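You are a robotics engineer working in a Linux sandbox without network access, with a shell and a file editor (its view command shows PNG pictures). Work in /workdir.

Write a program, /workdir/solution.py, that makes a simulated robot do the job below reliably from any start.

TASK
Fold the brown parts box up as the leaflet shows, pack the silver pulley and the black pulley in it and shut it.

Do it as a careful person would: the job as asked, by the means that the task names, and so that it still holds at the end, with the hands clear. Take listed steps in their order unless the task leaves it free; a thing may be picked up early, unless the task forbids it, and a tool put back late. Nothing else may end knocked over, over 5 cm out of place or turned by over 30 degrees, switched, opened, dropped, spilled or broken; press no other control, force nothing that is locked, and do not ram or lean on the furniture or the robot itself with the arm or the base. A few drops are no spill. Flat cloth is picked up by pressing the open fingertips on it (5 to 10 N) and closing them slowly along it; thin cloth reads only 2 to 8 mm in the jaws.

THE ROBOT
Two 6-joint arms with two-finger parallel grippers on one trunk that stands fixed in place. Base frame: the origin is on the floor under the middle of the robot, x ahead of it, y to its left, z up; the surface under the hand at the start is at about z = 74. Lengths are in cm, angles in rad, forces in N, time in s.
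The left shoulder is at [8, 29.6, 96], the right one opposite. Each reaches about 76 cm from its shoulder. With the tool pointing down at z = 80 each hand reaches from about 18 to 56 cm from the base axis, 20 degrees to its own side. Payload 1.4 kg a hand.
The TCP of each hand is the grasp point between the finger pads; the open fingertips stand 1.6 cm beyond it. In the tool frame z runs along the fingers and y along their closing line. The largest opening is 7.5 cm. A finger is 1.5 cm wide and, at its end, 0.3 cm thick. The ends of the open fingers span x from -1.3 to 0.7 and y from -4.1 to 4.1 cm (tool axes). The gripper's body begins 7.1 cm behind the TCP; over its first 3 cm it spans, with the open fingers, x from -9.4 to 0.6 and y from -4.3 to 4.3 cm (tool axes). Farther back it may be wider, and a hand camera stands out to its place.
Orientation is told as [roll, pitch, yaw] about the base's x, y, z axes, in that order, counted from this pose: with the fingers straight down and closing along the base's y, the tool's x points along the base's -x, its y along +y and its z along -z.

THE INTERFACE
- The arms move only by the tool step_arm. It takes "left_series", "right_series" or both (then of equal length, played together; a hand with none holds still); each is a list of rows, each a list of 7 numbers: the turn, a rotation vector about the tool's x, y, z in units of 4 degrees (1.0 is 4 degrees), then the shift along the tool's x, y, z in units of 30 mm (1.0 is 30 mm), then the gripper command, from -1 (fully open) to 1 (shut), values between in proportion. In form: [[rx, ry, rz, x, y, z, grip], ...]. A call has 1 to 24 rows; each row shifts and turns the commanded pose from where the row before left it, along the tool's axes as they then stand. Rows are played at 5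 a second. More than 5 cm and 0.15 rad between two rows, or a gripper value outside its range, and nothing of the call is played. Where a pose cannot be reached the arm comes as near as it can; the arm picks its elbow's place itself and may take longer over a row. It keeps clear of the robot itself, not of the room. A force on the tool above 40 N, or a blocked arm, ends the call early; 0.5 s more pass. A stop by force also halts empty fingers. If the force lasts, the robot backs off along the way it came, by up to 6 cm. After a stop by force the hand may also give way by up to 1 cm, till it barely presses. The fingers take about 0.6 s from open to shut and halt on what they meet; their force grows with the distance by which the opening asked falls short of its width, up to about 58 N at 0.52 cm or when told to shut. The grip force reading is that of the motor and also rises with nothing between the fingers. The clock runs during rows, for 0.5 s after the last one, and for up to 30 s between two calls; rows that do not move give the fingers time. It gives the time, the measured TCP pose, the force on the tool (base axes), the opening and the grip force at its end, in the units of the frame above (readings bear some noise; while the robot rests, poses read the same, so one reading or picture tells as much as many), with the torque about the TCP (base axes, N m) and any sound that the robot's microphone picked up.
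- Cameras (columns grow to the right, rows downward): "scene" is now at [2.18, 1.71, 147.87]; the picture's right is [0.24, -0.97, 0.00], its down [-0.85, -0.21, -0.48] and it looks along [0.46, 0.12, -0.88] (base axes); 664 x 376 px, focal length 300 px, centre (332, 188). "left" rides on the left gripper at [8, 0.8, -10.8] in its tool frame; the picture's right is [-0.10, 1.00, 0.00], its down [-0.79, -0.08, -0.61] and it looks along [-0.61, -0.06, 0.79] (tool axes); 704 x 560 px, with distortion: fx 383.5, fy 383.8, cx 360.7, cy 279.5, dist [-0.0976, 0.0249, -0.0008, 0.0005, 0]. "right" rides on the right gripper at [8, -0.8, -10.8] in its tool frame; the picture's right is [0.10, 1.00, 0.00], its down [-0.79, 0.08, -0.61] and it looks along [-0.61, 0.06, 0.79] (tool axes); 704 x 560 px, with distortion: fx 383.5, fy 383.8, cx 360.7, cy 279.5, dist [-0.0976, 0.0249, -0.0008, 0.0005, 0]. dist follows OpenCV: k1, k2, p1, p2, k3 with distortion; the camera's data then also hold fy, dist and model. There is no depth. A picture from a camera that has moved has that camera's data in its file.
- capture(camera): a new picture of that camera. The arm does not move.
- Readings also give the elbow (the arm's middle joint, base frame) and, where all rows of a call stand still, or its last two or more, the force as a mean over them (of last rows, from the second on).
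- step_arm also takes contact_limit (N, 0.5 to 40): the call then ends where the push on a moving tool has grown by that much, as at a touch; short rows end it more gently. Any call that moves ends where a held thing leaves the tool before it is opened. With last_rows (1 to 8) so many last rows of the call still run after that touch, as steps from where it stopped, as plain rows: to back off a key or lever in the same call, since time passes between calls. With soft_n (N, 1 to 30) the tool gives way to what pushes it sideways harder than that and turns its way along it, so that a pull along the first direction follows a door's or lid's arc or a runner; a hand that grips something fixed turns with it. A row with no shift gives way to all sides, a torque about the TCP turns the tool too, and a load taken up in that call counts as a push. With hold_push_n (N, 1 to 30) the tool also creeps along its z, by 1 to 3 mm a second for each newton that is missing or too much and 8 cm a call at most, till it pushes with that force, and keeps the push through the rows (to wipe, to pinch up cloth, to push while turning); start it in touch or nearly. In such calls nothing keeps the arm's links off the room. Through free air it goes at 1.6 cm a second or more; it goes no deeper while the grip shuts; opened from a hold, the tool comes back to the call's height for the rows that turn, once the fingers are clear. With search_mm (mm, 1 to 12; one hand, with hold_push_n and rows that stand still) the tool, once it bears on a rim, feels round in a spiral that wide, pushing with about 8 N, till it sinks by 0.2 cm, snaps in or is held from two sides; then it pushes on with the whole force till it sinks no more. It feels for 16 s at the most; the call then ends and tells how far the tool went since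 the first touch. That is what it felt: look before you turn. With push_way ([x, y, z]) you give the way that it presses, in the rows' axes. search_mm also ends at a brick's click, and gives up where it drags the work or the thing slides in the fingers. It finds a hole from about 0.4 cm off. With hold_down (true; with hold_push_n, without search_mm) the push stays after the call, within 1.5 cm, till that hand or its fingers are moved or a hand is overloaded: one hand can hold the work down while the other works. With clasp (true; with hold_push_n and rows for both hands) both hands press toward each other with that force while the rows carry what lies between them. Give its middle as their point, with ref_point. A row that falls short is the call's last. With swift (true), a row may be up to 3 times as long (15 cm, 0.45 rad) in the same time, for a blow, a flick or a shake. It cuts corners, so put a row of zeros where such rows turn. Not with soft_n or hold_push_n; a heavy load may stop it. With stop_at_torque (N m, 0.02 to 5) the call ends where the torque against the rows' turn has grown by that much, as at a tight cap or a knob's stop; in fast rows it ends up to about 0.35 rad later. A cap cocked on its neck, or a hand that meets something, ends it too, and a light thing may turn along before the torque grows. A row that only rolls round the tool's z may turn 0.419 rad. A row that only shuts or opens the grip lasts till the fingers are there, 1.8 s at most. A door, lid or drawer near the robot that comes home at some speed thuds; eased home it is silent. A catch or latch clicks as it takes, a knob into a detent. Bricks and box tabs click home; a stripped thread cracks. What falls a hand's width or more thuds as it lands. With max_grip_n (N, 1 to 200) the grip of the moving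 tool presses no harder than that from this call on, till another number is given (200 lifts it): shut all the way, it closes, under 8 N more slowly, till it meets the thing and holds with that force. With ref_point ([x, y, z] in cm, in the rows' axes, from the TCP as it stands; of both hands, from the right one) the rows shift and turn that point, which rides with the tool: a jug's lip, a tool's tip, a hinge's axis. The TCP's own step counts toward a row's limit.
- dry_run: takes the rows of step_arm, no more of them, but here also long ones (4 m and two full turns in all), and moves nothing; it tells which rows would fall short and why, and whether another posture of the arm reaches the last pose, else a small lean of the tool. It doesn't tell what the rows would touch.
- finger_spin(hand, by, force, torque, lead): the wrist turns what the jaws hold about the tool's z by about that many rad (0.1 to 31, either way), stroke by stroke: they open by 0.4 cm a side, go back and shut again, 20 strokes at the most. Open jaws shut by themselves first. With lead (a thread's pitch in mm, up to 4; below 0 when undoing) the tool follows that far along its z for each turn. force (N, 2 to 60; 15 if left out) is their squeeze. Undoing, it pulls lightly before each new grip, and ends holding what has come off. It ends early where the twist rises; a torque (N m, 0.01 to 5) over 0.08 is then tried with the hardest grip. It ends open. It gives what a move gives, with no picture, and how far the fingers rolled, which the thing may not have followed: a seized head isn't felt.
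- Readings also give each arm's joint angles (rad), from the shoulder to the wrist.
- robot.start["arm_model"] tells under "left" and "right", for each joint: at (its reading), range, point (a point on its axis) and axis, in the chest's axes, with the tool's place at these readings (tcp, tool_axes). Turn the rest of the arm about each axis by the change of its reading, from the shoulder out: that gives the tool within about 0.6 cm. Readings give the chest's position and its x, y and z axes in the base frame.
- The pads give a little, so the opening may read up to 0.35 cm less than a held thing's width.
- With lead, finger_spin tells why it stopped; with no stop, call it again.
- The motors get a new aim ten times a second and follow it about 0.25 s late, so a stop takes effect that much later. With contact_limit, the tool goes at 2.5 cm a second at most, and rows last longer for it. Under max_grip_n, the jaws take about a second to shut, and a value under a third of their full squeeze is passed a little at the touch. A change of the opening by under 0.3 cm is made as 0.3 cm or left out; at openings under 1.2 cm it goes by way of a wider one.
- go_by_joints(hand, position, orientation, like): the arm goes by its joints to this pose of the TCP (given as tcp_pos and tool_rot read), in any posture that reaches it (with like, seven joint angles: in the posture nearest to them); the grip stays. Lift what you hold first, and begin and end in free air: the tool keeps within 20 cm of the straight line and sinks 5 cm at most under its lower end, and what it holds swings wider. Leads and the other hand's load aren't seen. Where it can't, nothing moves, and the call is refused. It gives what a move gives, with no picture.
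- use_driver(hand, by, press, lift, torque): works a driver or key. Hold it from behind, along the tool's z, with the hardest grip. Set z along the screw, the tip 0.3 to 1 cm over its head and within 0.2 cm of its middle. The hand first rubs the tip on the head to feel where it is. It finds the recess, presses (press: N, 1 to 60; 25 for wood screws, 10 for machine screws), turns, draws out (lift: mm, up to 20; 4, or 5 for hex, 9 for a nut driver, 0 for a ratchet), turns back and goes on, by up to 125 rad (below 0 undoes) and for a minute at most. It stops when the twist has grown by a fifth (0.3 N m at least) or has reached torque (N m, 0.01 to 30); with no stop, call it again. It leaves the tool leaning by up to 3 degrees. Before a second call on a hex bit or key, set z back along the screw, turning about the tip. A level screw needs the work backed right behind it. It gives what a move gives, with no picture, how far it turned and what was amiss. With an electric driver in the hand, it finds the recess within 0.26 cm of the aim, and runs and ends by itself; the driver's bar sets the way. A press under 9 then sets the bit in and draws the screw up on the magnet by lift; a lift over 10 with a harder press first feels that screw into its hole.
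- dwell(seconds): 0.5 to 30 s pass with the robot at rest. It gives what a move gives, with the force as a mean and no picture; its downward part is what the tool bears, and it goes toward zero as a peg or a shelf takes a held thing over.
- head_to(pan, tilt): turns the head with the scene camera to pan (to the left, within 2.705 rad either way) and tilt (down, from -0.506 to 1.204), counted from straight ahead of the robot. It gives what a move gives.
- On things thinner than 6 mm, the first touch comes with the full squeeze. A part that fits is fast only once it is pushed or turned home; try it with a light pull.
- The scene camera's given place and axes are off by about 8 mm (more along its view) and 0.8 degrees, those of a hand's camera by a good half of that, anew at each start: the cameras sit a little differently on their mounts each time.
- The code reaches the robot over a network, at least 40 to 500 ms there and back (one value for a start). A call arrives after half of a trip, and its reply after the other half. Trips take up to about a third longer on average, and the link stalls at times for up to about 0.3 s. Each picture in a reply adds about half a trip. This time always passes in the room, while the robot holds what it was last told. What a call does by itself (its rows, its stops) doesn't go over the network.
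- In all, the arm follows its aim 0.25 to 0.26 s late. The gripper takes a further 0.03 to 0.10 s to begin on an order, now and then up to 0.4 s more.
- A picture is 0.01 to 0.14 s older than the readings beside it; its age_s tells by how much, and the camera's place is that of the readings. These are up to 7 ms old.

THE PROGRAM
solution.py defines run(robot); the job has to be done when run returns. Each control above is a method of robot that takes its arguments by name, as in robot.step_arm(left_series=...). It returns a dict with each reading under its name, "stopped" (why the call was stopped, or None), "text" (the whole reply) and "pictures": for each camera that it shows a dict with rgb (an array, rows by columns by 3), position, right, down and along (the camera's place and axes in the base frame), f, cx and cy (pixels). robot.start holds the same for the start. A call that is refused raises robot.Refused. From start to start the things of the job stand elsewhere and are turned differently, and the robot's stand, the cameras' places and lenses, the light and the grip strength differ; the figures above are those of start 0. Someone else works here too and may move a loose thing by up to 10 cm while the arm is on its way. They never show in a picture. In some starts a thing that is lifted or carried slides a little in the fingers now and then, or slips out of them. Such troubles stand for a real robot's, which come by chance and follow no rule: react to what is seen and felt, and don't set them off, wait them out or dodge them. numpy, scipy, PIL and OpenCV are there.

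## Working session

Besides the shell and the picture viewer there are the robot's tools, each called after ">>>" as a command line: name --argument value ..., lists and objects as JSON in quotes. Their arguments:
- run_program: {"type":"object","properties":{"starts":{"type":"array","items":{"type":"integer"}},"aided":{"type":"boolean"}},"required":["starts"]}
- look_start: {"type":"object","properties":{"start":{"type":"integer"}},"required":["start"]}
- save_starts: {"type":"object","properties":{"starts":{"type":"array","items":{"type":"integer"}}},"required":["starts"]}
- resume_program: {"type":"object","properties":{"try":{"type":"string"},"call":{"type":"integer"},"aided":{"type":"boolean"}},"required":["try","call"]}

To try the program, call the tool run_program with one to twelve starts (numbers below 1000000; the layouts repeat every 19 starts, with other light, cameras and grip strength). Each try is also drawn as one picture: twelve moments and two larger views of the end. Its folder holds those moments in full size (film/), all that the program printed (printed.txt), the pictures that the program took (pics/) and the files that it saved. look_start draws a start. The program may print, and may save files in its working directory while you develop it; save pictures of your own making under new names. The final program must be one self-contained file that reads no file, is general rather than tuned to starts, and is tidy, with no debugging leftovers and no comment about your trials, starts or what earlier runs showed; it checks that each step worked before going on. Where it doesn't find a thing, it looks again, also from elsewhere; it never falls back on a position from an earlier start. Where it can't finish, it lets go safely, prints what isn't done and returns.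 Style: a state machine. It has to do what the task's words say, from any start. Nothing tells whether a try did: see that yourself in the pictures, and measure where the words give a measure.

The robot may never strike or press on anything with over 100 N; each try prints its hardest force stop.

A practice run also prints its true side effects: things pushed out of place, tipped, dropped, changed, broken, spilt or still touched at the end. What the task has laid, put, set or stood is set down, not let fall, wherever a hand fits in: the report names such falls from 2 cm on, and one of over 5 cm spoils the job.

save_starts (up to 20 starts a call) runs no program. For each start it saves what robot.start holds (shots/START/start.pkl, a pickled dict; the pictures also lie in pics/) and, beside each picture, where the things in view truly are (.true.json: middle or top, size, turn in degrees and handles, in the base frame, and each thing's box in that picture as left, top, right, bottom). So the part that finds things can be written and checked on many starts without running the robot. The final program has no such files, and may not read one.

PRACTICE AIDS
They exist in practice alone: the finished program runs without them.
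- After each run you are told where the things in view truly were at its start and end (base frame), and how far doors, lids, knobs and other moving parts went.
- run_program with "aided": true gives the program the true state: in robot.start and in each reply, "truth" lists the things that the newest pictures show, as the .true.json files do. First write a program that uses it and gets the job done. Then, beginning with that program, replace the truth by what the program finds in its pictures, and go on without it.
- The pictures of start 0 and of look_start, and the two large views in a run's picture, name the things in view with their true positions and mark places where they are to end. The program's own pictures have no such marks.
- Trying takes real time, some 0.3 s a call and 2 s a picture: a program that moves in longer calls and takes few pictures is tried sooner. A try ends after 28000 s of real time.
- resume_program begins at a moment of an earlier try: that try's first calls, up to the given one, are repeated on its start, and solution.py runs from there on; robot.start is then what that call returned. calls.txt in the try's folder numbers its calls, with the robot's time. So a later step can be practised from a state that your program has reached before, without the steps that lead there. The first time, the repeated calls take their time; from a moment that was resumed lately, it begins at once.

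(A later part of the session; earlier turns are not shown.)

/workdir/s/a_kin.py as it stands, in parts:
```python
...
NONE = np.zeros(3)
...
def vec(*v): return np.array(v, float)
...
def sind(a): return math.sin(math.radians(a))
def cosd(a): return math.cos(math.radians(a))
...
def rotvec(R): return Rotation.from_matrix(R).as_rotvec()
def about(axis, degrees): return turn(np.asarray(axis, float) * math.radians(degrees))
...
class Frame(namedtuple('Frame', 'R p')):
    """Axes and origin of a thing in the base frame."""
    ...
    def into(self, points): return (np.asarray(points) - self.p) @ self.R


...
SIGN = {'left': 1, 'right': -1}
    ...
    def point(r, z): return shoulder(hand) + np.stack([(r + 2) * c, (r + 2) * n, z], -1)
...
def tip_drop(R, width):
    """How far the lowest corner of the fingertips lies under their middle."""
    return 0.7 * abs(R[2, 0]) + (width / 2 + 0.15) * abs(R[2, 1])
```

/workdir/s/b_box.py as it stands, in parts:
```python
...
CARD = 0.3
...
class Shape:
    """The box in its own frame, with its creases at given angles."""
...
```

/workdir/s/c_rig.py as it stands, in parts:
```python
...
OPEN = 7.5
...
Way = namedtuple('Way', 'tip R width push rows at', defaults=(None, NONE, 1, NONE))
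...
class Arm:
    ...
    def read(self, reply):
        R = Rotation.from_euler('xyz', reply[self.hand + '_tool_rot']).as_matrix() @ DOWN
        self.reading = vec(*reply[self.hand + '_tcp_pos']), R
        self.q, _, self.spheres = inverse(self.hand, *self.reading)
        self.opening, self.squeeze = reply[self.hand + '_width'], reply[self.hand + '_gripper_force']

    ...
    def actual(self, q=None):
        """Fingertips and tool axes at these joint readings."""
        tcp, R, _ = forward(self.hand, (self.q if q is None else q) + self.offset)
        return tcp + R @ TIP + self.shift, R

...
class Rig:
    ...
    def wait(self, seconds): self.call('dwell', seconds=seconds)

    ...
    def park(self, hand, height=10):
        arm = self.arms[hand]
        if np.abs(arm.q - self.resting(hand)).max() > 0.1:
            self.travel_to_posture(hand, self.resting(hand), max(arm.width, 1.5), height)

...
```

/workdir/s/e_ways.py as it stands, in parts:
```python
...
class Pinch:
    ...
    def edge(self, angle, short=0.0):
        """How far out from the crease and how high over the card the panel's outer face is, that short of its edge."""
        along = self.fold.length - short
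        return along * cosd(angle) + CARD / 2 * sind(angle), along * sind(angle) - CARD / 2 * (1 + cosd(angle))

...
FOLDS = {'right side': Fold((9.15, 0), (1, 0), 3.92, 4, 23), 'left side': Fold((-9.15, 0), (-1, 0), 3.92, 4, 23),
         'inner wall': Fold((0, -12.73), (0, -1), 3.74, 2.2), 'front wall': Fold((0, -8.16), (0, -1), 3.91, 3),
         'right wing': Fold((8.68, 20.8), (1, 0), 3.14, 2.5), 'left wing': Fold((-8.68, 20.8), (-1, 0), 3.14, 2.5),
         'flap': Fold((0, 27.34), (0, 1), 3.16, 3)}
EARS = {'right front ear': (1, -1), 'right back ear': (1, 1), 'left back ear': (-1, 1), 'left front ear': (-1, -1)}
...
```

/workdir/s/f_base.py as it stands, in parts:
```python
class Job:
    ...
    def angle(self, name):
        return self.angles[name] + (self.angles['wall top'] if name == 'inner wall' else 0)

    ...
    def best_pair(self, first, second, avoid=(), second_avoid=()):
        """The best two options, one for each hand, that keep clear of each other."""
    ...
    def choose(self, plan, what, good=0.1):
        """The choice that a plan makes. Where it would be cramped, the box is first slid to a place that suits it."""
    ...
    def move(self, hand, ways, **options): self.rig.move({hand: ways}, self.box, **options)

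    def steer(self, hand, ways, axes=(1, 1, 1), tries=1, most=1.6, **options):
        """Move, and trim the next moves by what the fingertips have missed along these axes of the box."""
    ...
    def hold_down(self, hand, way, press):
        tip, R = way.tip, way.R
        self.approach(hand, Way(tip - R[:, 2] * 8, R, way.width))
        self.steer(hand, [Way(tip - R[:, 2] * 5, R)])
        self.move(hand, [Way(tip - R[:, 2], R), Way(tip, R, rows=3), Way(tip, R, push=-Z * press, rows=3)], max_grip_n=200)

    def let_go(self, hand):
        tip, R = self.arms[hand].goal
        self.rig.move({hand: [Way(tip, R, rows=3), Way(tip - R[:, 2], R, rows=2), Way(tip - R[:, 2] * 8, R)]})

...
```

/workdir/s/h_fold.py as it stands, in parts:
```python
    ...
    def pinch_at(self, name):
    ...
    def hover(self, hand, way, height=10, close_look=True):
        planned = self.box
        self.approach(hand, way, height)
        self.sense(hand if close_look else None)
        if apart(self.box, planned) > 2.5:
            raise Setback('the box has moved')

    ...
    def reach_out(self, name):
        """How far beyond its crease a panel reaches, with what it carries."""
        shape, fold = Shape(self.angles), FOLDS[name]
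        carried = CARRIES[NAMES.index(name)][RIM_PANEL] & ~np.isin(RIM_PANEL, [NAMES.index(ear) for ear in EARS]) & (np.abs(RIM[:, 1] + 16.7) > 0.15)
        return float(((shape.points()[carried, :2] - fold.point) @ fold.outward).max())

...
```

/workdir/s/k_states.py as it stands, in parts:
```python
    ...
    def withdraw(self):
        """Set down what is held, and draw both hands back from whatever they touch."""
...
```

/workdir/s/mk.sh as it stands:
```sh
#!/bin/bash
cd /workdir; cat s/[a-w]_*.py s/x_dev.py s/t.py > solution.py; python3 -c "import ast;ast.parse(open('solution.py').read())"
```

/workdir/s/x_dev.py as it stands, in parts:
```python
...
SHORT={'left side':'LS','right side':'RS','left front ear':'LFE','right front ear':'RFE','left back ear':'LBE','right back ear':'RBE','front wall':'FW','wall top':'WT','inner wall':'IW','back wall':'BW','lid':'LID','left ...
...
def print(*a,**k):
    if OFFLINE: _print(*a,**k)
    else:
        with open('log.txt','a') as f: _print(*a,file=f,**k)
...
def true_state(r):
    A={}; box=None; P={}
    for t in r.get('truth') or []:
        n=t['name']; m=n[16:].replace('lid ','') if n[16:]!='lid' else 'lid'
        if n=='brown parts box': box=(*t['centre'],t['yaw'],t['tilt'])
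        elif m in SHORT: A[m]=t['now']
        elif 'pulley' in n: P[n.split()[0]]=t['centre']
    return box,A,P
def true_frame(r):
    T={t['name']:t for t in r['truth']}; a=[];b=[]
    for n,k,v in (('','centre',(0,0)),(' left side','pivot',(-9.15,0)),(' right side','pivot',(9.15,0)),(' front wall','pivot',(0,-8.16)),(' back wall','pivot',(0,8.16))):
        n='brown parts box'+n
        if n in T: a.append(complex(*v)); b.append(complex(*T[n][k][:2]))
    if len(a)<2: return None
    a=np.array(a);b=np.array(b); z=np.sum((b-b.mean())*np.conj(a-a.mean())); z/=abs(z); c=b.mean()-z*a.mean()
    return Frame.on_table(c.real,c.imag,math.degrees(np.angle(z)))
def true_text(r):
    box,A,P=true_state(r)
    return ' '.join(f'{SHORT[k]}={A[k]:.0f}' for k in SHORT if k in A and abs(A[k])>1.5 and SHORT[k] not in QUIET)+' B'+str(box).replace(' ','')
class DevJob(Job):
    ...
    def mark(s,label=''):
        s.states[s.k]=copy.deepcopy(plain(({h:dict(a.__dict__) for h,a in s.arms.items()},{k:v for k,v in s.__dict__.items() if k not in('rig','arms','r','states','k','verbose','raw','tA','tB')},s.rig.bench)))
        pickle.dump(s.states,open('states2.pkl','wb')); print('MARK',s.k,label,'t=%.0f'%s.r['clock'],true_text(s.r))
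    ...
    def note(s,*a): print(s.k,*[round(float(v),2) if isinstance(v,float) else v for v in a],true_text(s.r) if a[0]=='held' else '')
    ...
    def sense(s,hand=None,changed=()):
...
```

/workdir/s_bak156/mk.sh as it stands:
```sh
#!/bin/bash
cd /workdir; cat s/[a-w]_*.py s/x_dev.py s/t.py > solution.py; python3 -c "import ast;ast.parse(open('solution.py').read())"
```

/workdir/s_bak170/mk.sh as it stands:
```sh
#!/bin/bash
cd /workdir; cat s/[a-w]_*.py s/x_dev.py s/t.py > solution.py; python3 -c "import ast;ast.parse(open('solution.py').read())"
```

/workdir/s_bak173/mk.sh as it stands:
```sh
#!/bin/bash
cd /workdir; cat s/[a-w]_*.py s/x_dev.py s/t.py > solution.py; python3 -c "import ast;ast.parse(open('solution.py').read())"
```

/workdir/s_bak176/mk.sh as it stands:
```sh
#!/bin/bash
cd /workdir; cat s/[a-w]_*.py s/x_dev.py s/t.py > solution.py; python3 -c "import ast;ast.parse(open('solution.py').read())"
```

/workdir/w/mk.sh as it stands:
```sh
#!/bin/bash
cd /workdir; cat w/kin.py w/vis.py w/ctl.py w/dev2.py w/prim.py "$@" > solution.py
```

```bash
cd /workdir; for d in runs/0[0-6]*; do f=$d/solution.py; [ -f $f ] && grep -ho "^\s*def [a-z_0-9]*" $f | awk '{print $2}' | sed "s|\$| $(basename $d | cut -c1-3)|"; done | awk '!($1 in s){s[$1]=1; if($2!=l){printf "\n%s:",$2; l=$2}; printf " %s",$1}' | cut -c1-260
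```

```text
002: rpy2
: 002
002: pose rows_to run go
: 003
003: fk_model fk ik margin notes cap
: 004
004: tru trus ax __init__ setbox w tip dwell ori
: 005 006 007 008
008: g seq
: 009
009: _mirror _sym project unproject sample finger_apex in_polygon _cut_edges panel_frames fit_flat f truebox
: 010
010: unit rotvec turn jacobian read joints_at actual camera joints_for command felt set_fingertips calibrate misfit rx ry rz restore snap load rebox rows calib
: 011 012
012: pinch
: 013 014
014: jump
: 015 016 017 018
018: low
: 019 020 021
021: at back
: 022 023 024 025
025: w_edge w_face fold
: 026 027 028 029 030
030: bite drag
: 031 032 033 034 035 036
037: vec sind cosd about rot_x rot_y rot_z tool on_table yaw out into shoulder forward inverse point gap_to_body gap_between tip_drop stand_still posture call wait room move play add_row get_in_step route resting travel travel_to_posture ease park way keys spa
042: touching inset_at lift
044: keep
045: flat half_planes outline_points frame hits disc rays on_level shows edges answers ahead agreement matches fit_box scan_angle search_box view truth set_scene
050: edge inner_finger hover short crease
051: lock_way lock
052: n
063: bite2
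064: heading front_point sweep_way sweep
066: rep
067: gap_to_hand rims plan_top sweep_top
068: hinge on_hem hem plan inner
```

```bash
cd /workdir; cat > s/t.py <<'EOF'


class Flip(Pinch):
    LEAN = -10

    def at(self, out, up, width, push=NONE, rows=1):
        Q = about(self.axis, self.LEAN)
        corner = self.point + self.out * out + Z * up
        return Way(corner + Q @ (Z * tip_drop(self.R, 0) - self.out * width / 2), Q @ self.R, width, push, rows, Q @ self.out * width / 2)

    def on(self, angle, depth, along=0.0, across=0.0, rows=1):
        out, up = self.edge(angle, depth) if angle > 90 + self.LEAN else vec(*self.edge(angle)) - depth * vec(-sind(self.LEAN), cosd(self.LEAN))
        push = (across * cosd(angle) - along * sind(angle)) * Z - (across * sind(angle) + along * cosd(angle)) * self.out
        return self.at(out, up, np.interp(angle, (50, 100), (6.5, 3)), push, rows)

SPOTS={'right side':[(x,y) for x in (-4,0) for y in (-4,0,4,10,14)],'left side':[(x,y) for x in (4,0) for y in (-4,0,4,10,14)],
 'right wing':[(x,y) for x in (-4,0) for y in (4,10,16,22)],'left wing':[(x,y) for x in (4,0) for y in (4,10,16,22)],'flap':[(x,y) for x in (-4,0,4) for y in (16.5,20)]}
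def flip(self,name,goal,P=10,T=4):
    fold=FOLDS[name]; now=max(0,self.angle(name))
    flips=[Flip(fold,hand,along,flip,pitch) for hand in SIGN for along in np.linspace(-fold.slack,fold.slack,5) for flip in (0,1) for pitch in (-24,-12,0,12,22)]
    options=[(f.hand,[f.at(fold.length+1,7,6.5),f.at(fold.length+1,-CARD,6.5),f.on(60,0.5),f.on(goal,1)],0.25*abs(f.R[2,0])) for f in flips]
    holds=[(h,k,p+0.004*abs((k[1].tip-vec(*fold.point,0))@flips[0].axis)) for h,k,p in self.holds(SPOTS[name])]
    rims=Shape(self.angles).rims(); avoid=Shape(self.angles).rims(without=[name])
    i,j=self.choose(lambda:self.best_pair(options,holds,avoid,rims),name,0.05)
    f=flips[i]; hand=f.hand; holder,hold=holds[j][0],holds[j][1][1]; arm=self.arms[hand]
    self.note('flip',name,hand,f.point,math.degrees(math.asin(f.R[2,0])),hold.tip,hold.R[:,0])
    def S():
        tip,R=arm.actual(); e=(tip-arm.goal[0])@self.box.R
        return ' %.0f(%.1f,%.1f,%.0fd)'%(true_state(self.r)[1].get(name,-1),e@f.out,e[2],math.degrees(rotvec(R@arm.goal[1].T)@self.box.R@f.axis))
    self.rig.park(hand); self.hold_down(holder,hold,24)
    clear=self.reach_out(name)+0.8; up=max(-CARD,f.edge(now)[1]-1.0); depth=f.edge(now)[1]-up
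    self.hover(hand,f.at(clear,7,6.5))
    self.steer(hand,[f.at(clear,up+1.2,6.5),f.at(clear,up+1.2,6.5,rows=2)],max_grip_n=200)
    down=-Z*3*(up<0)
    self.move(hand,[f.at(clear,up,6.5,down,4),f.at(f.edge(now)[0]-0.3,up,6.5,down-f.out*3,5),f.at(f.edge(now)[0]-0.3,up,6.5,down-f.out*P,5)]); out=S()+' |'
    for st in np.array_split(np.linspace(now,min(goal,140),29)[1:],7):
        self.steer(hand,[f.on(a,np.interp(a,(45,80),(depth,1.1)),np.interp(a,(35,75),(P,0)),T*min(1,a/13),2 if a<45 else 1) for a in st],axes=(0.5,0.5,0.5)); out+=' [%.0f]'%st[-1]+S()
    if goal>140:
        self.move(hand,[f.on(140+t*(goal-140),1.1,0,T+t*fold.load,3) for t in (0.25,0.5,0.75,1,1)]); out+=S()
    self.rig.wait(15); out+=S()
    self.move(hand,[f.on(goal,1.1,rows=4)]+[f.on(a,1.1) for a in np.linspace(goal,65,8)]+[f.at(fold.length*0.6+0.5,7,3,rows=2)])
    self.let_go(holder)
    print('FLIP',name,out,'rest',true_text(self.r))
    self.sense(hand,[(name,-1,112)]+[(ear,-50,5) for ear in EARS if ear.startswith(name[:4]) and 'side' in name])
def run(robot):
    j=DevJob(robot,'176_start24',164); j.trust=True
    for n,g in (('right side',155),('left side',155),('flap',105),('right wing',165),('left wing',165)):
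        try: flip(j,n,g)
        except Setback as e: print('SETBACK',n,e); j.withdraw(); j.sense()
        j.mark(n)
EOF
sh s/mk.sh; cat w/lg
```

```text
#!/bin/sh
# usage: lg run [start]
for d in /workdir/runs/$1_start$2*; do echo "== $d"; grep -v "sighting\|true box\|ring \|worth" $d/log.txt | cut -c1-${W:-170}; tail -5 $d/printed.txt; done
```

>>> resume_program --try "176_start24" --call 164 --aided true

```text
start 24: the program ran to its end; ended at 1006 s after 181 calls; force stops 0; side effects: none; picture: runs/179_start24/film.png
truly, at the start (base frame, cm): brown parts box middle [40.6, 9.6, 74.1], turned -15.0 degrees; silver pulley middle [52.7, -13.5, 75.3], turned 71.0 degrees; brown parts box inside top [40.6, 9.7, 74.3], turned -15.0 degrees; black pulley middle [32.7, -10.7, 75.3], turned -24.0 degrees; brown parts box left side middle [29.9, 12.5, 74.1], turned to 0.0 degrees (shut 90.0, open 0.0); brown parts box left back ear middle [32.6, 22.2, 74.1], turned to 0.0 degrees (shut 90.0, open 0.0); brown parts box back wall middle [43.3, 19.3, 74.1], turned to -0.0 degrees (shut 90.0, open 0.0); brown parts box left lid wing middle [36.1, 31.5, 74.1], turned to 0.0 degrees (shut 90.0, open 0.0); brown parts box lid middle [45.8, 28.6, 74.1], turned to 0.0 degrees (shut 90.0, open 0.0); brown parts box left front ear middle [27.2, 2.6, 74.1], turned to 0.0 degrees (shut 90.0, open 0.0); brown parts box front wall middle [37.9, -0.2, 74.1], turned to -0.0 degrees (shut 90.0, open 0.0); brown parts box right side middle [51.3, 6.6, 74.1], turned to 0.0 degrees (shut 90.0, open 0.0); brown parts box right back ear middle [54.0, 16.3, 74.1], turned to 0.0 degrees (shut 90.0, open 0.0); brown parts box wall top middle [37.3, -2.4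, 74.1], turned to 0.0 degrees (shut 90.0, open 0.0); brown parts box inner wall middle [36.7, -4.6, 74.1], turned to 0.0 degrees (shut 90.0, open 0.0); brown parts box right lid wing middle [55.7, 26.1, 74.1], turned to 0.0 degrees (shut 90.0, open 0.0)
truly, at the end (base frame, cm): brown parts box middle [37.3, 9.3, 74.1], turned 2.0 degrees; silver pulley middle [29.4, -24.0, 75.3], turned 71.0 degrees; brown parts box inside top [37.3, 9.5, 74.3], turned 2.0 degrees; brown parts box left lid wing middle [26.6, 29.0, 74.2], turned to 0.1 degrees (shut 90.0, open 0.0); brown parts box right side middle [48.4, 9.6, 74.2], turned to 0.0 degrees (shut 90.0, open 0.0); brown parts box front wall middle [37.6, -0.8, 74.2], turned to 0.1 degrees (shut 90.0, open 0.0); brown parts box back wall middle [37.0, 19.4, 74.1], turned to 0.0 degrees (shut 90.0, open 0.0); brown parts box lid middle [36.8, 29.0, 74.1], turned to -0.0 degrees (shut 90.0, open 0.0); brown parts box right front ear middle [48.7, -0.7, 74.2], turned to 0.1 degrees (shut 90.0, open 0.0); brown parts box right back ear middle [48.1, 19.6, 74.2], turned to 0.4 degrees (shut 90.0, open 0.0); brown parts box wall top middle [37.6, -3.1, 74.2], turned to -0.0 degrees (shut 90.0, open 0.0); brown parts box lid flap middle [36.5, 38.2, 74.2], turned to 0.3 degrees (shut 90.0, open 0.0); brown parts box left back ear middle [26.0, 19.0, 74.2], turned to 0.4 degrees (shut 90.0, open 0.0); brown parts box left side middle [26.2, 9.0, 74.2], turned to 0.9 degrees (shut 90.0, open 0.0); brown parts box inner wall middle [37.7, -5.4, 74.2], turned to -0.0 degrees (shut 90.0, open 0.0); brown parts box left front ear middle [26.5, -1.2, 74.2], turned to 0.1 degrees (shut 90.0, open 0.0)
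truly, parts that move: brown parts box left side turns from 90 (shut) to 0 (open) degrees: 0 at the start, 0 to 2.6 on the way, 0.9 at the end; brown parts box left back ear turns from 90 (shut) to 0 (open) degrees: 0 at the start, 0 to 5.9 on the way, 0.4 at the end; brown parts box back wall turns from 90 (shut) to 0 (open) degrees: -0 at the start, -0 to 6.6 on the way, 0 at the end; brown parts box left lid wing turns from 90 (shut) to 0 (open) degrees: 0 at the start, 0 to 0.1 on the way, 0.1 at the end; brown parts box lid turns from 90 (shut) to 0 (open) degrees: 0 at the start, -0.1 to 1.9 on the way, -0 at the end; brown parts box left front ear turns from 90 (shut) to 0 (open) degrees: 0 at the start, 0 to 0.2 on the way, 0.1 at the end; brown parts box front wall turns from 90 (shut) to 0 (open) degrees: -0 at the start, -0.1 to 0.3 on the way, 0.1 at the end; brown parts box right side turns from 90 (shut) to 0 (open) degrees: 0 at the start, 0 to 3.9 on the way, 0 at the end
```

```bash
cd /workdir; cat $(ls -d runs/* | tail -1)/log.txt | cut -c1-420
```

```text
164 relocate right side -0.27 (array([41.,  8.]), 8.0) 0.08 
164 drag 1 True 0.21 {'right': array([ 0.  , -3.  ,  0.45]), 'left': array([ 0. , 20. ,  0.3])} 
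MARK 177 dragged t=479  B(39.5,9.7,74.2,-5.0,0)
177 drag 1 True 0.21 {'right': array([ 0.  , -3.  ,  0.45]), 'left': array([ 0. , 20. ,  0.3])} 
MARK 190 dragged t=516  B(39.5,9.7,74.2,-3.0,0)
190 drag 1 True 0.21 {'right': array([ 0.  , -3.  ,  0.45]), 'left': array([ 0. , 20. ,  0.3])} 
MARK 203 dragged t=553  B(39.4,9.7,74.2,-1.0,0)
203 worth right side 0.07 
203 flip right side left [9.15 2.   0.3 ] 22.0 [-4.   -4.    0.63] [-0.44 -0.76 -0.47] 
FLIP right side  0(-0.2,-0.1,-1d) | [20] 4(-0.5,-1.0,-1d) [40] 0(-5.4,-1.4,-12d) [60] 0(-2.9,-1.0,-10d) [80] 0(-1.3,0.1,-6d) [100] 0(-1.3,-0.2,-7d) [120] 0(-1.5,-1.1,-6d) [140] 0(-1.1,-1.1,-5d) 0(-2.4,-1.3,-8d) 0(-2.4,-1.3,-8d) rest  B(38.9,9.8,74.2,1.0,0)
  see 224 left [ 0.58 -1.43 -0.11] 303/0.97 305/0.72 RS=1 RFE=-2 RBE=-2
MARK 224 right side t=622  B(38.9,9.8,74.2,1.0,0)
224 worth left side 0.13 
224 flip left side right [-9.15 -4.    0.3 ] 0.0 [ 4.  14.   0.3] [-0.87  0.5   0.  ] 
FLIP left side  0(-0.5,0.2,-1d) | [20] 1(-1.8,-0.3,-3d) [40] 3(-1.1,-0.6,-3d) [60] 1(-1.7,0.7,-5d) [80] 1(-0.9,0.8,-5d) [100] 1(-0.8,0.6,-5d) [120] 1(-0.3,-0.1,-4d) [140] 1(0.2,-0.5,-2d) 1(-1.0,-1.2,-4d) 1(-1.0,-1.2,-4d) rest  B(40.2,9.6,74.2,4.0,0)
  see 246 right [ 0.45 -1.58  0.24] 278/0.89 337/0.69 LS=0 LBE=-0 LFE=2
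MARK 246 left side t=699  B(40.2,9.6,74.2,4.0,0)
246 relocate flap -inf (array([41.,  2.]), 0.0) 0.08 
246 drag 1 True 0.2 {'right': array([ 0. , -3. ,  0.6]), 'left': array([ 0. , 20. ,  0.3])} 
MARK 261 dragged t=748  B(40.3,5.1,74.2,0.0,0)
261 worth flap 0.04 
261 flip flap left [ 3.   27.34  0.3 ] 12.0 [-4.   16.5   0.63] [-0.44 -0.76 -0.47] 
FLIP flap  0(-0.1,0.0,-0d) | [15] 2(-0.4,-0.6,-1d) [30] 6(-0.4,-1.1,-1d) [45] 0(-4.0,-0.1,-9d) [60] 0(-1.3,0.3,-6d) [75] 0(-0.5,0.7,-4d) [90] 0(-0.4,0.4,-4d) [105] 0(-0.2,-0.3,-4d) 0(-0.3,-0.3,-4d) rest  B(40.0,4.8,74.2,-1.0,0)
  see 282 left [ 0.55 -1.49 -0.25] 172/0.92 223/0.79 FL=5
MARK 282 flap t=812  B(40.0,4.8,74.2,-1.0,0)
282 relocate right wing -0.01 (array([38.,  8.]), 0.0) 0.12 
282 drag 1 False 0.22 {'left': array([0. , 0. , 0.3])} 
MARK 293 dragged t=847  B(38.0,8.3,74.2,-1.0,0)
293 drag 1 False 0.22 {'left': array([0. , 0. , 0.3])} 
MARK 301 dragged t=868  B(37.7,9.0,74.2,-1.0,0)
301 worth right wing 0.12 
301 flip right wing left [ 8.68 23.3   0.3 ] 0.0 [-4.    4.    0.63] [-0.44 -0.76 -0.47] 
FLIP right wing  -0(-0.7,0.0,-2d) | [20] -0(-1.4,-0.4,-3d) [40] -0(-1.0,-0.8,-4d) [60] 0(-3.2,-0.2,-9d) [80] 0(-2.0,0.2,-8d) [100] 0(-2.0,0.1,-8d) [120] 0(-1.8,-0.7,-8d) [140] 0(-1.0,-0.7,-6d) 0(-0.1,-0.5,-4d) 0(-0.1,-0.5,-4d) rest  B(37.3,9.3,74.2,3.0,0)
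  see 323 left [ 0.2  -1.69 -0.13] 227/0.91 317/0.72 RW=2
MARK 323 right wing t=935  B(37.3,9.3,74.2,3.0,0)
323 worth left wing 0.11 
323 flip left wing left [-8.68 23.3   0.3 ] 0.0 [4.   4.   0.63] [-0.   -0.88 -0.47] 
FLIP left wing  0(0.5,-0.4,0d) | [20] 0(-6.1,2.1,-12d) [40] 0(-4.8,1.7,-13d) [60] 0(-3.5,1.4,-10d) [80] 0(-2.4,1.0,-8d) [100] 0(-2.2,0.9,-8d) [120] 0(-1.3,0.4,-6d) [140] 0(-0.4,0.0,-4d) 0(1.2,-0.4,-1d) 0(1.2,-0.4,-1d) rest  B(37.3,9.3,74.1,2.0,0)
  see 345 left [ 0.36 -1.97 -0.33] 339/0.88 319/0.75 LW=1
MARK 345 left wing t=1004  B(37.3,9.3,74.1,2.0,0)
```

```bash
cd /workdir; cp s/t.py w/t_flip.py; cat > s/t.py <<'EOF'


def pop(self,pinch,name,press=26,P=9,r0=-6,r1=8,rate=0.15,cap=20,n=14,top=0):
    fold=FOLDS[name]; hand=pinch.hand; arm=self.arms[hand]; L=fold.length
    span=min(7.4,L+3.5); pinch.inset=span-L
    clear=self.reach_out(name)+0.7-L
    def sliding(aside, lift, push=NONE, rows=1):
        way = pinch.way(-6, span, lift=lift)
        return Way(way.tip + pinch.out * aside, way.R, span, push, rows)
    def A():
        a=true_state(self.r)[1]; return a.get(name,-1)+(a.get('wall top',0) if name=='inner wall' else 0)
    def E(): return math.degrees(rotvec(arm.actual()[1]@arm.goal[1].T)@self.box.R@pinch.axis)
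    def S(): return ' %.0f(i%.2f g%.0f e%.1f F%.0f)'%(A(),arm.opening-L,arm.squeeze,E(),np.linalg.norm(self.r[hand+'_ft_force']))
    def way(roll,inset,rows,P,jaws=None):
        pinch.inset=inset; r=math.radians(max(roll,0)); width=inset*math.cos(r)+math.sqrt(L*L-(inset*math.sin(r))**2)
        w=pinch.way(roll,width,press,rows,jaws); return w._replace(push=w.push-pinch.out*P,at=w.at*np.clip(roll/6,0,1))
    self.steer(hand,[sliding(clear,1.2),sliding(clear,1.2,rows=2)],max_grip_n=200)
    self.move(hand,[sliding(clear,0,-Z*3,4),sliding(-0.5,0,-Z*3-pinch.out*3,5)])
    i0=span-L
    self.move(hand,[way(r0,i0,4,3)]); out=S()
    self.move(hand,[way(r0+t*(r1-r0),i0-0.5*t*n*rate,1,3+min(1,2*t)*(P-3),span-t*n*rate) for t in np.linspace(0,1,n+1)[1:]]+[way(r1,i0-0.5*n*rate,2,P,span-n*rate-0.9)],max_grip_n=cap); out+=S()
    r=r1
    if top and arm.squeeze>8 and A()>3:
        i=arm.opening-L+0.25; r=top
        self.move(hand,[way(r,i,2,np.interp(r,(10,22),(P,0)),L-0.9) for r in np.linspace(r1+2,top,7)]); out+=S()
    w=arm.opening
    self.move(hand,[pinch.way(r,w,press,3,jaws=min(OPEN,w+1)),pinch.way(r,min(OPEN,w+1),0,4),pinch.way(0.8*r,min(OPEN,w+1),lift=3),pinch.way(0,6,lift=5)],max_grip_n=200)
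    return out+' rest %.1f'%A()
def pops(j,name,variants):
    p=j.pinch_at(name); j.hover(p.hand,p.way(0,5,lift=7))
    for k in variants:
        if j.angle(name)>5: break
        try:
            out=pop(j,p,name,**k)
            print('POP',SHORT[name],k,out)
            j.sense(p.hand,[(name,0,30)])
        except Setback as e: print('POP',k,str(e)[:90]); j.withdraw(); j.sense(); p=j.pinch_at(name); j.hover(p.hand,p.way(0,5,lift=7))
def run(robot):
    j=DevJob(robot,'176_start24',164); j.trust=True
    V=[dict(),dict(cap=26),dict(cap=15),dict(top=36)]
    for n in ('right side','left side','right wing','left wing','flap','inner wall'): pops(j,n,V)
EOF
sh s/mk.sh
```

```text
(no output)
```

>>> resume_program --try "176_start24" --call 164 --aided true

```text
start 24: the program ran to its end; ended at 1090 s after 206 calls; force stops 0; side effects: none; picture: runs/180_start24/film.png
truly, at the start (base frame, cm): brown parts box middle [40.6, 9.6, 74.1], turned -15.0 degrees; silver pulley middle [52.7, -13.5, 75.3], turned 71.0 degrees; brown parts box inside top [40.6, 9.7, 74.3], turned -15.0 degrees; black pulley middle [32.7, -10.7, 75.3], turned -24.0 degrees; brown parts box left side middle [29.9, 12.5, 74.1], turned to 0.0 degrees (shut 90.0, open 0.0); brown parts box left back ear middle [32.6, 22.2, 74.1], turned to 0.0 degrees (shut 90.0, open 0.0); brown parts box back wall middle [43.3, 19.3, 74.1], turned to -0.0 degrees (shut 90.0, open 0.0); brown parts box left lid wing middle [36.1, 31.5, 74.1], turned to 0.0 degrees (shut 90.0, open 0.0); brown parts box lid middle [45.8, 28.6, 74.1], turned to 0.0 degrees (shut 90.0, open 0.0); brown parts box left front ear middle [27.2, 2.6, 74.1], turned to 0.0 degrees (shut 90.0, open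 0.0); brown parts box front wall middle [37.9, -0.2, 74.1], turned to -0.0 degrees (shut 90.0, open 0.0); brown parts box right side middle [51.3, 6.6, 74.1], turned to 0.0 degrees (shut 90.0, open 0.0); brown parts box right back ear middle [54.0, 16.3, 74.1], turned to 0.0 degrees (shut 90.0, open 0.0); brown parts box wall top middle [37.3, -2.4, 74.1], turned to 0.0 degrees (shut 90.0, open 0.0); brown parts box inner wall middle [36.7, -4.6, 74.1], turned to 0.0 degrees (shut 90.0, open 0.0); brown parts box right lid wing middle [55.7, 26.1, 74.1], turned to 0.0 degrees (shut 90.0, open 0.0)
truly, at the end (base frame, cm): brown parts box middle [45.1, 11.9, 74.2], turned -9.0 degrees; silver pulley middle [29.4, -24.0, 75.3], turned 71.0 degrees; brown parts box inside top [45.1, 12.0, 74.3], turned -9.0 degrees; black pulley middle [41.1, -23.9, 75.3], turned -24.0 degrees; brown parts box inner wall middle [42.8, -2.6, 74.5], turned to 0.4 degrees (shut 90.0, open 0.0); brown parts box wall top middle [43.1, -0.4, 74.2], turned to 7.2 degrees (shut 90.0, open 0.0); brown parts box front wall middle [43.5, 1.9, 74.2], turned to -0.2 degrees (shut 90.0, open 0.0); brown parts box left front ear middle [32.5, 3.5, 74.2], turned to 0.1 degrees (shut 90.0, open 0.0); brown parts box right front ear middle [54.4, 0.1, 74.2], turned to 0.1 degrees (shut 90.0, open 0.0); brown parts box left side middle [34.1, 13.6, 74.2], turned to 0.1 degrees (shut 90.0, open 0.0); brown parts box right side middle [56.0, 10.2, 74.2], turned to 0.2 degrees (shut 90.0, open 0.0); brown parts box back wall middle [46.6, 21.9, 74.2], turned to 0.0 degrees (shut 90.0, open 0.0); brown parts box left back ear middle [35.6, 23.5, 74.2], turned to 0.1 degrees (shut 90.0, open 0.0); brown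 parts box right back ear middle [57.5, 20.1, 74.2], turned to 0.2 degrees (shut 90.0, open 0.0); leaflet middle [76.5, 5.1, 87.3], turned -92.0 degrees; brown parts box lid middle [48.1, 31.4, 74.1], turned to 0.0 degrees (shut 90.0, open 0.0)
truly, parts that move: brown parts box left side turns from 90 (shut) to 0 (open) degrees: 0 at the start, 0 to 6.7 on the way, 0.1 at the end; brown parts box left back ear turns from 90 (shut) to 0 (open) degrees: 0 at the start, 0 to 0.2 on the way, 0.1 at the end; brown parts box back wall turns from 90 (shut) to 0 (open) degrees: -0 at the start, -0.2 to 0.1 on the way, 0 at the end; brown parts box left lid wing turns from 90 (shut) to 0 (open) degrees: 0 at the start, 0 to 10.8 on the way, 0.3 at the end; brown parts box lid turns from 90 (shut) to 0 (open) degrees: 0 at the start, -0.1 to 0.1 on the way, 0 at the end; brown parts box left front ear turns from 90 (shut) to 0 (open) degrees: 0 at the start, 0 to 0.1 on the way, 0.1 at the end; brown parts box front wall turns from 90 (shut) to 0 (open) degrees: -0 at the start, -0.2 to 0.2 on the way, -0.2 at the end; brown parts box right side turns from 90 (shut) to 0 (open) degrees: 0 at the start, 0 to 0.6 on the way, 0.2 at the end
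```

```bash
cd /workdir; cat $(ls -d runs/* | tail -1)/log.txt | grep -v "  see" | cut -c1-220
```

```text
164 worth the right side 0.22 
164 pinch right side left [9.15 4.   0.3 ] 0.0 
POP RS {}  0(i3.45 g0 e1.3 F26) 1(i0.47 g0 e-5.6 F28) rest 0.6
POP RS {'cap': 26}  1(i3.43 g0 e0.8 F28) 1(i0.42 g0 e-4.5 F29) rest 0.6
POP RS {'cap': 15}  1(i3.50 g0 e1.5 F25) 0(i0.41 g0 e-5.6 F27) rest 0.4
POP RS {'top': 36}  0(i3.48 g0 e0.6 F28) 0(i0.34 g0 e-5.1 F29) rest 0.1
195 worth the left side 0.22 
195 pinch left side left [-9.15  2.    0.3 ] 0.0 
POP LS {}  0(i3.50 g2 e-0.0 F29) 6(i2.03 g16 e-6.9 F18) rest 0.4
POP LS {'cap': 26}  0(i3.53 g0 e3.2 F33) 5(i0.76 g16 e-6.3 F19) rest 0.8
POP LS {'cap': 15}  1(i3.43 g0 e2.9 F30) 6(i2.09 g12 e-6.7 F18) rest 0.3
POP LS {'top': 36}  0(i3.46 g0 e2.8 F32) 7(i1.96 g16 e-6.4 F20) 0(i-0.96 g0 e-8.3 F21) rest 0.1
228 relocate the right wing -inf (array([40.,  8.]), 0.0) 0.19 
228 drag 1 True 0.2 {'right': array([-3. , -2. ,  0.6]), 'left': array([-4. , 17. ,  0.3])} 
MARK 242 dragged t=683  B(40.9,9.4,74.2,-3.0,0)
242 drag 1 False 0.22 {'left': array([0. , 0. , 0.3])} 
MARK 250 dragged t=704  B(40.0,9.8,74.2,-3.0,0)
250 worth the right wing 0.22 
250 pinch right wing left [ 8.68 23.3   0.3 ] 0.0 
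POP RW {}  0(i3.49 g0 e-0.1 F27) 0(i0.59 g0 e-5.5 F24) rest 0.5
POP RW {'cap': 26}  0(i3.52 g0 e0.5 F26) 1(i0.46 g0 e-4.5 F25) rest 0.6
POP RW {'cap': 15}  1(i3.46 g0 e0.1 F27) 0(i0.47 g0 e-4.3 F25) rest 0.1
POP RW {'top': 36}  0(i3.48 g0 e0.9 F26) 1(i0.40 g0 e-4.7 F26) rest 0.6
281 worth the left wing 0.22 
281 pinch left wing left [-8.68 18.3   0.3 ] 0.0 
POP LW {}  0(i3.54 g0 e2.9 F33) 8(i1.19 g16 e-5.1 F16) rest 0.5
POP LW {'cap': 26}  0(i3.46 g0 e2.2 F31) 1(i0.34 g0 e-5.4 F17) rest 0.7
POP LW {'cap': 15}  1(i3.46 g0 e3.0 F31) 11(i2.29 g14 e-4.7 F18) rest 0.2
POP LW {'top': 36}  0(i3.50 g0 e2.7 F32) 10(i1.92 g17 e-4.9 F17) 0(i-0.80 g0 e-6.6 F18) rest 0.1
314 worth the flap 0.22 
314 pinch flap left [-3.   27.34  0.3 ] 0.0 
POP FL {}  0(i3.48 g0 e2.6 F27) 17(i2.65 g16 e-2.7 F27) rest 3.7
POP FL {'cap': 26}  4(i3.43 g0 e2.3 F27) 14(i0.70 g9 e-1.8 F25) rest 4.2
POP FL {'cap': 15}  4(i3.51 g0 e2.7 F28) 20(i2.57 g10 e-2.1 F28) rest 6.4
338 worth the inner wall 0.17 
338 pinch inner wall left [  0.   -12.73   0.3 ] -12.0 
POP IW {}  0(i3.48 g0 e1.4 F25) 11(i2.38 g17 e-4.5 F26) rest 1.3
POP IW {'cap': 26}  1(i3.48 g0 e1.3 F25) 12(i0.58 g6 e-2.2 F26) rest 1.5
POP IW {'cap': 15}  2(i3.51 g0 e1.8 F27) 14(i2.46 g13 e-3.6 F28) rest 0.8
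POP IW {'top': 36}  1(i3.44 g0 e1.3 F26) 12(i2.40 g17 e-3.9 F28) 41(i0.15 g17 e-0.4 F23) rest 7.6
```

```bash
cd /workdir; grep POP runs/178_start24/log.txt | cut -c1-330 | head -4; python3 - <<'EOF'
s=open('s/t.py').read()
s=s.replace("def S(): return ' %.0f(i%.2f g%.0f e%.1f F%.0f)'%(A(),arm.opening-L,arm.squeeze,E(),np.linalg.norm(self.r[hand+'_ft_force']))",
"b0=true_frame(self.r) or self.tB\n    def S():\n        F=np.array(self.r[hand+'_ft_force'])@self.box.R; e=(arm.actual()[0]-arm.goal[0])@self.box.R; b=true_frame(self.r) or b0\n        return ' %.0f(i%.2f g%.0f e%.1f x%.1f,%.1f F%.0f,%.0f b%.1f)'%(A(),arm.opening-L,arm.squeeze,E(),e@pinch.out,e[2],F@pinch.out,F[2],b0.into(b.out(pinch.point))@pinch.out-pinch.point@pinch.out)")
s=s.replace("cap=20","cap=15").replace("np.interp(r,(10,22),(P,0)),L-0.9) for r in np.linspace(r1+2,top,7)])","np.interp(r,(14,30),(P,0)),L-0.9) for r in np.linspace(r1+2,top,7)],max_grip_n=12)")
s=s[:s.index("    V=[")]+"""    pops(j,'right side',[dict(r0=-11,r1=4),dict(r0=-2,r1=14),dict(P=3),dict(P=3,r0=-10,r1=4),dict(P=6,r0=-4,r1=12,n=18,rate=0.12)])
    pops(j,'left side',[dict(P=3),dict(P=6),dict(P=6,r0=-4,r1=12,n=18,rate=0.12,top=36)])
"""
open('s/t.py','w').write(s)
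EOF
sh s/mk.sh
```

```text
POP RS {}  0(i2.81 g1 e0.0 F25) 0(i2.48 g0 e-2.1 F29) 1(i2.09 g14 e-3.5 F27) 4(i1.21 g8 e-4.2 F29) | 0(i0.99 g0 e-4.6 F26) rest 0.1
POP {'r0': -7, 'r1': 2, 'P': 11} the move was cut short (stopped in row 1 (left hand): the arm was blocked (hand on somethi
POP LS {}  0(i2.89 g3 e1.7 F28) 0(i2.41 g2 e-1.0 F20) 0(i1.98 g4 e-4.0 F21) 3(i1.44 g6 e-4.9 F19) | 0(i0.96 g0 e-5.2 F16) rest 0.4
POP LS {'r0': -7, 'r1': 2, 'P': 11}  0(i2.87 g3 e2.3 F27) 0(i2.31 g0 e0.8 F22) 0(i1.92 g1 e-2.3 F15) 0(i1.38 g2 e-5.4 F13) | rest 0.0
```

>>> resume_program --try "176_start24" --call 164 --aided true

```text
start 24: the program ran to its end; ended at 616 s after 63 calls; force stops 0; side effects: none; picture: runs/181_start24/film.png
truly, at the start (base frame, cm): brown parts box middle [40.6, 9.6, 74.1], turned -15.0 degrees; silver pulley middle [52.7, -13.5, 75.3], turned 71.0 degrees; brown parts box inside top [40.6, 9.7, 74.3], turned -15.0 degrees; black pulley middle [32.7, -10.7, 75.3], turned -24.0 degrees; brown parts box left side middle [29.9, 12.5, 74.1], turned to 0.0 degrees (shut 90.0, open 0.0); brown parts box left back ear middle [32.6, 22.2, 74.1], turned to 0.0 degrees (shut 90.0, open 0.0); brown parts box back wall middle [43.3, 19.3, 74.1], turned to -0.0 degrees (shut 90.0, open 0.0); brown parts box left lid wing middle [36.1, 31.5, 74.1], turned to 0.0 degrees (shut 90.0, open 0.0); brown parts box lid middle [45.8, 28.6, 74.1], turned to 0.0 degrees (shut 90.0, open 0.0); brown parts box left front ear middle [27.2, 2.6, 74.1], turned to 0.0 degrees (shut 90.0, open 0.0); brown parts box front wall middle [37.9, -0.2, 74.1], turned to -0.0 degrees (shut 90.0, open 0.0); brown parts box right side middle [51.3, 6.6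, 74.1], turned to 0.0 degrees (shut 90.0, open 0.0); brown parts box right back ear middle [54.0, 16.3, 74.1], turned to 0.0 degrees (shut 90.0, open 0.0); brown parts box wall top middle [37.3, -2.4, 74.1], turned to 0.0 degrees (shut 90.0, open 0.0); brown parts box inner wall middle [36.7, -4.6, 74.1], turned to 0.0 degrees (shut 90.0, open 0.0); brown parts box right lid wing middle [55.7, 26.1, 74.1], turned to 0.0 degrees (shut 90.0, open 0.0)
truly, at the end (base frame, cm): brown parts box middle [38.1, 10.1, 74.2], turned -11.0 degrees; silver pulley middle [29.4, -24.0, 75.3], turned 71.0 degrees; brown parts box inside top [38.1, 10.3, 74.3], turned -11.0 degrees; black pulley middle [41.1, -23.9, 75.3], turned -24.0 degrees; brown parts box left side middle [27.2, 12.2, 74.2], turned to 0.1 degrees (shut 90.0, open 0.0); brown parts box left back ear middle [29.1, 22.1, 74.2], turned to 0.2 degrees (shut 90.0, open 0.0); brown parts box back wall middle [40.0, 20.1, 74.2], turned to 0.0 degrees (shut 90.0, open 0.0); brown parts box left front ear middle [25.3, 2.2, 74.2], turned to 0.0 degrees (shut 90.0, open 0.0); brown parts box left lid wing middle [31.9, 31.7, 74.2], turned to 0.1 degrees (shut 90.0, open 0.0); brown parts box front wall middle [36.2, 0.2, 74.2], turned to 0.1 degrees (shut 90.0, open 0.0); brown parts box lid middle [41.8, 29.5, 74.2], turned to -0.0 degrees (shut 90.0, open 0.0); brown parts box wall top middle [35.7, -2.1, 74.2], turned to -0.0 degrees (shut 90.0, open 0.0); brown parts box inner wall middle [35.3, -4.3, 74.2], turned to -0.0 degrees (shut 90.0, open 0.0); brown parts box right side middle [49.0, 8.0, 74.2], turned to 0.0 degrees (shut 90.0, open 0.0); brown parts box right back ear middle [50.9, 17.9, 74.2], turned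 to 0.1 degrees (shut 90.0, open 0.0); brown parts box right front ear middle [47.0, -2.0, 74.2], turned to 0.0 degrees (shut 90.0, open 0.0)
truly, parts that move: brown parts box left side turns from 90 (shut) to 0 (open) degrees: 0 at the start, 0 to 0.1 on the way, 0.1 at the end; brown parts box left back ear turns from 90 (shut) to 0 (open) degrees: 0 at the start, 0 to 0.2 on the way, 0.2 at the end; brown parts box back wall turns from 90 (shut) to 0 (open) degrees: -0 at the start, -0 to 0.1 on the way, 0 at the end; brown parts box left lid wing turns from 90 (shut) to 0 (open) degrees: 0 at the start, 0 to 0.1 on the way, 0.1 at the end; brown parts box lid turns from 90 (shut) to 0 (open) degrees: 0 at the start, -0.1 to 0 on the way, -0 at the end; brown parts box left front ear turns from 90 (shut) to 0 (open) degrees: 0 at the start, 0 to 0 on the way, 0 at the end; brown parts box front wall turns from 90 (shut) to 0 (open) degrees: -0 at the start, -0 to 0.1 on the way, 0.1 at the end; brown parts box right side turns from 90 (shut) to 0 (open) degrees: 0 at the start, 0 to 5.9 on the way, 0 at the end
```

```bash
cd /workdir; cat $(ls -d runs/* | tail -1)/log.txt | grep -v "  see" | cut -c1-260
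```

```text
164 worth the right side 0.22 
164 pinch right side left [9.15 4.   0.3 ] 0.0 
POP RS {'r0': -11, 'r1': 4}  0(i3.44 g0 e1.7 x0.0,0.5 F-4,27 b0.0) 6(i2.00 g14 e-4.1 x-2.3,-0.6 F8,28 b-1.6) rest 0.5
POP RS {'r0': -2, 'r1': 14}  0(i3.44 g0 e-0.0 x0.0,-0.3 F5,26 b-0.0) 0(i0.45 g0 e-4.1 x-2.1,-0.8 F4,27 b-0.0) rest 0.5
POP RS {'P': 3}  0(i3.44 g0 e1.5 x0.2,-0.0 F-1,26 b0.0) 0(i0.46 g0 e-2.5 x-1.5,-0.5 F-1,25 b0.1) rest 0.0
POP RS {'P': 3, 'r0': -10, 'r1': 4}  0(i3.46 g0 e0.4 x-0.1,0.3 F-4,29 b-0.0) 0(i0.53 g0 e-1.7 x-0.9,-0.3 F3,28 b-0.0) rest 0.0
POP RS {'P': 6, 'r0': -4, 'r1': 12, 'n': 18, 'rate': 0.12}  0(i3.49 g0 e0.8 x0.2,-0.2 F4,26 b0.0) 0(i0.46 g0 e-3.3 x-1.8,-0.7 F3,28 b0.0) rest 0.0
202 worth the left side 0.18 
202 pinch left side left [-9.15  4.    0.3 ] 0.0 
POP LS {'P': 3}  0(i3.45 g0 e2.7 x1.1,0.2 F0,31 b0.0) 0(i0.34 g0 e-1.7 x-0.5,-0.3 F0,24 b0.1) rest 0.0
POP LS {'P': 6}  0(i3.48 g0 e3.4 x1.4,0.1 F-1,31 b0.0) 0(i0.51 g0 e-2.5 x-1.1,-0.3 F4,26 b-0.4) rest 0.1
POP LS {'P': 6, 'r0': -4, 'r1': 12, 'n': 18, 'rate': 0.12, 'top': 36}  0(i3.46 g1 e1.4 x1.0,-0.0 F6,29 b-0.0) 0(i0.41 g0 e-3.0 x-1.0,-0.4 F4,25 b-0.0) rest 0.1
```

```bash
cd /workdir; python3 - <<'EOF'
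s=open('s/t.py').read()
a=s.index("    self.move(hand,[sliding(clear,0,-Z*3,4)"); b=s.index("    self.move(hand,[way(r0+t*(r1-r0)")
s=s[:a]+"""    self.move(hand,[sliding(clear,0,-Z*3,4)])
    t0=arm.trim
    self.steer(hand,[sliding(-past,0,-Z*3-pinch.out*3,5)],np.abs(pinch.out),3,3); out=S()+' T%.1f'%((arm.trim-t0)@self.box.R@pinch.out)
    self.box=Frame(self.box.R,self.box.out(pinch.out*(-past+0.2)))
    i0=span-L
    self.move(hand,[way(r0,i0,4,3)]); out+=S()
    P-=min(P-3,2.8*max(0,-(arm.trim-t0)@self.box.R@pinch.out))
"""+s[b:]
s=s.replace("top=0)","top=0,past=1.0)").replace("pinch.way(-6, span","pinch.way(-8, span")
s=s.replace("    w=arm.opening\n","    w=arm.opening; arm.trim=t0\n")
s=s[:s.index("    pops(j,'right side'")]+"""    for n in ('right side','left side'): pops(j,n,[dict(r0=-8,r1=6),dict(r0=-8,r1=6,P=5),dict(r0=-5,r1=8),dict(r0=-8,r1=8,top=36)])
"""
open('s/t.py','w').write(s)
EOF
sh s/mk.sh
```

```text
(no output)
```

>>> resume_program --try "176_start24" --call 164 --aided true

```text
start 24: the program ran to its end; ended at 579 s after 57 calls; force stops 0; side effects: none; picture: runs/182_start24/film.png
truly, at the start (base frame, cm): brown parts box middle [40.6, 9.6, 74.1], turned -15.0 degrees; silver pulley middle [52.7, -13.5, 75.3], turned 71.0 degrees; brown parts box inside top [40.6, 9.7, 74.3], turned -15.0 degrees; black pulley middle [32.7, -10.7, 75.3], turned -24.0 degrees; brown parts box left side middle [29.9, 12.5, 74.1], turned to 0.0 degrees (shut 90.0, open 0.0); brown parts box left back ear middle [32.6, 22.2, 74.1], turned to 0.0 degrees (shut 90.0, open 0.0); brown parts box back wall middle [43.3, 19.3, 74.1], turned to -0.0 degrees (shut 90.0, open 0.0); brown parts box left lid wing middle [36.1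, 31.5, 74.1], turned to 0.0 degrees (shut 90.0, open 0.0); brown parts box lid middle [45.8, 28.6, 74.1], turned to 0.0 degrees (shut 90.0, open 0.0); brown parts box left front ear middle [27.2, 2.6, 74.1], turned to 0.0 degrees (shut 90.0, open 0.0); brown parts box front wall middle [37.9, -0.2, 74.1], turned to -0.0 degrees (shut 90.0, open 0.0); brown parts box right side middle [51.3, 6.6, 74.1], turned to 0.0 degrees (shut 90.0, open 0.0); brown parts box right back ear middle [54.0, 16.3, 74.1], turned to 0.0 degrees (shut 90.0, open 0.0); brown parts box wall top middle [37.3, -2.4, 74.1], turned to 0.0 degrees (shut 90.0, open 0.0); brown parts box inner wall middle [36.7, -4.6, 74.1], turned to 0.0 degrees (shut 90.0, open 0.0); brown parts box right lid wing middle [55.7, 26.1, 74.1], turned to 0.0 degrees (shut 90.0, open 0.0)
truly, at the end (base frame, cm): brown parts box middle [44.3, 7.6, 74.2], turned -9.0 degrees; silver pulley middle [29.4, -24.0, 75.3], turned 71.0 degrees; brown parts box inside top [44.3, 7.8, 74.3], turned -9.0 degrees; black pulley middle [41.1, -23.9, 75.3], turned -24.0 degrees; brown parts box left side middle [33.3, 9.4, 74.2], turned to 0.0 degrees (shut 90.0, open 0.0); brown parts box left back ear middle [35.0, 19.3, 74.2], turned to 1.2 degrees (shut 90.0, open 0.0); brown parts box left front ear middle [31.7, -0.7, 74.2], turned to 0.7 degrees (shut 90.0, open 0.0); brown parts box back wall middle [45.9, 17.6, 74.2], turned to 0.0 degrees (shut 90.0, open 0.0); brown parts box front wall middle [42.6, -2.4, 74.2], turned to 0.0 degrees (shut 90.0, open 0.0); brown parts box wall top middle [42.3, -4.7, 74.2], turned to -0.0 degrees (shut 90.0, open 0.0); brown parts box inner wall middle [41.9, -6.9, 74.2], turned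 to -0.0 degrees (shut 90.0, open 0.0); brown parts box left lid wing middle [37.5, 29.0, 74.2], turned to 0.1 degrees (shut 90.0, open 0.0); brown parts box right side middle [55.2, 5.8, 74.4], turned to 6.0 degrees (shut 90.0, open 0.0); brown parts box lid middle [47.5, 27.1, 74.1], turned to -0.0 degrees (shut 90.0, open 0.0); brown parts box right back ear middle [56.8, 15.7, 74.4], turned to 0.0 degrees (shut 90.0, open 0.0); brown parts box right front ear middle [53.5, -4.3, 74.4], turned to 0.0 degrees (shut 90.0, open 0.0)
truly, parts that move: brown parts box left side turns from 90 (shut) to 0 (open) degrees: 0 at the start, 0 to 0 on the way, 0 at the end; brown parts box left back ear turns from 90 (shut) to 0 (open) degrees: 0 at the start, 0 to 1.2 on the way, 1.2 at the end; brown parts box back wall turns from 90 (shut) to 0 (open) degrees: -0 at the start, -0 to -0 on the way, 0 at the end; brown parts box left lid wing turns from 90 (shut) to 0 (open) degrees: 0 at the start, 0 to 0.1 on the way, 0.1 at the end; brown parts box lid turns from 90 (shut) to 0 (open) degrees: 0 at the start, 0 to 0 on the way, -0 at the end; brown parts box left front ear turns from 90 (shut) to 0 (open) degrees: 0 at the start, 0 to 0.7 on the way, 0.7 at the end; brown parts box front wall turns from 90 (shut) to 0 (open) degrees: -0 at the start, -0 to 0.1 on the way, 0 at the end; brown parts box right side turns from 90 (shut) to 0 (open) degrees: 0 at the start, 0 to 18 on the way, 6 at the end
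```

```bash
cd /workdir; cat $(ls -d runs/* | tail -1)/log.txt | grep -v "  see" | cut -c1-290
```

```text
164 worth the right side 0.22 
164 pinch right side left [9.15 4.   0.3 ] 0.0 
POP RS {'r0': -8, 'r1': 6}  0(i3.52 g2 e3.6 x-0.1,0.5 F5,5 b-0.8) T-1.4 0(i3.45 g0 e2.7 x-0.5,0.2 F-1,25 b-0.8) 18(i2.91 g12 e1.0 x-1.1,-0.2 F5,25 b-0.8) rest 6.0
177 worth the left side 0.16 
177 pinch left side left [-9.15  0.    0.3 ] 12.0 
POP LS {'r0': -8, 'r1': 6}  0(i3.54 g2 e5.6 x0.6,0.2 F9,14 b-0.9) T-3.1 0(i3.50 g0 e6.0 x-0.0,0.1 F8,31 b-1.3) 0(i0.44 g0 e2.0 x-2.1,-0.3 F2,23 b-1.5) rest 0.0
POP LS {'r0': -8, 'r1': 6, 'P': 5}  0(i3.48 g2 e5.7 x0.8,0.4 F8,13 b-0.5) T-3.1 0(i3.45 g0 e6.3 x0.3,0.0 F9,31 b-0.9) 0(i0.51 g0 e1.5 x-2.0,-0.3 F3,22 b-1.5) rest 0.0
POP LS {'r0': -5, 'r1': 8}  0(i3.52 g2 e5.5 x0.5,0.3 F9,12 b-1.1) T-3.2 0(i3.40 g0 e3.4 x-0.8,-0.0 F10,26 b-2.1) 0(i0.53 g0 e0.5 x-2.6,-0.4 F2,21 b-2.1) rest 0.0
POP LS {'r0': -8, 'r1': 8, 'top': 36}  0(i3.52 g2 e5.5 x0.3,0.3 F8,10 b-1.2) T-2.8 0(i3.49 g0 e5.9 x0.1,0.0 F7,30 b-1.2) 0(i0.59 g0 e1.5 x-2.0,-0.4 F3,22 b-1.5) rest 0.0
```

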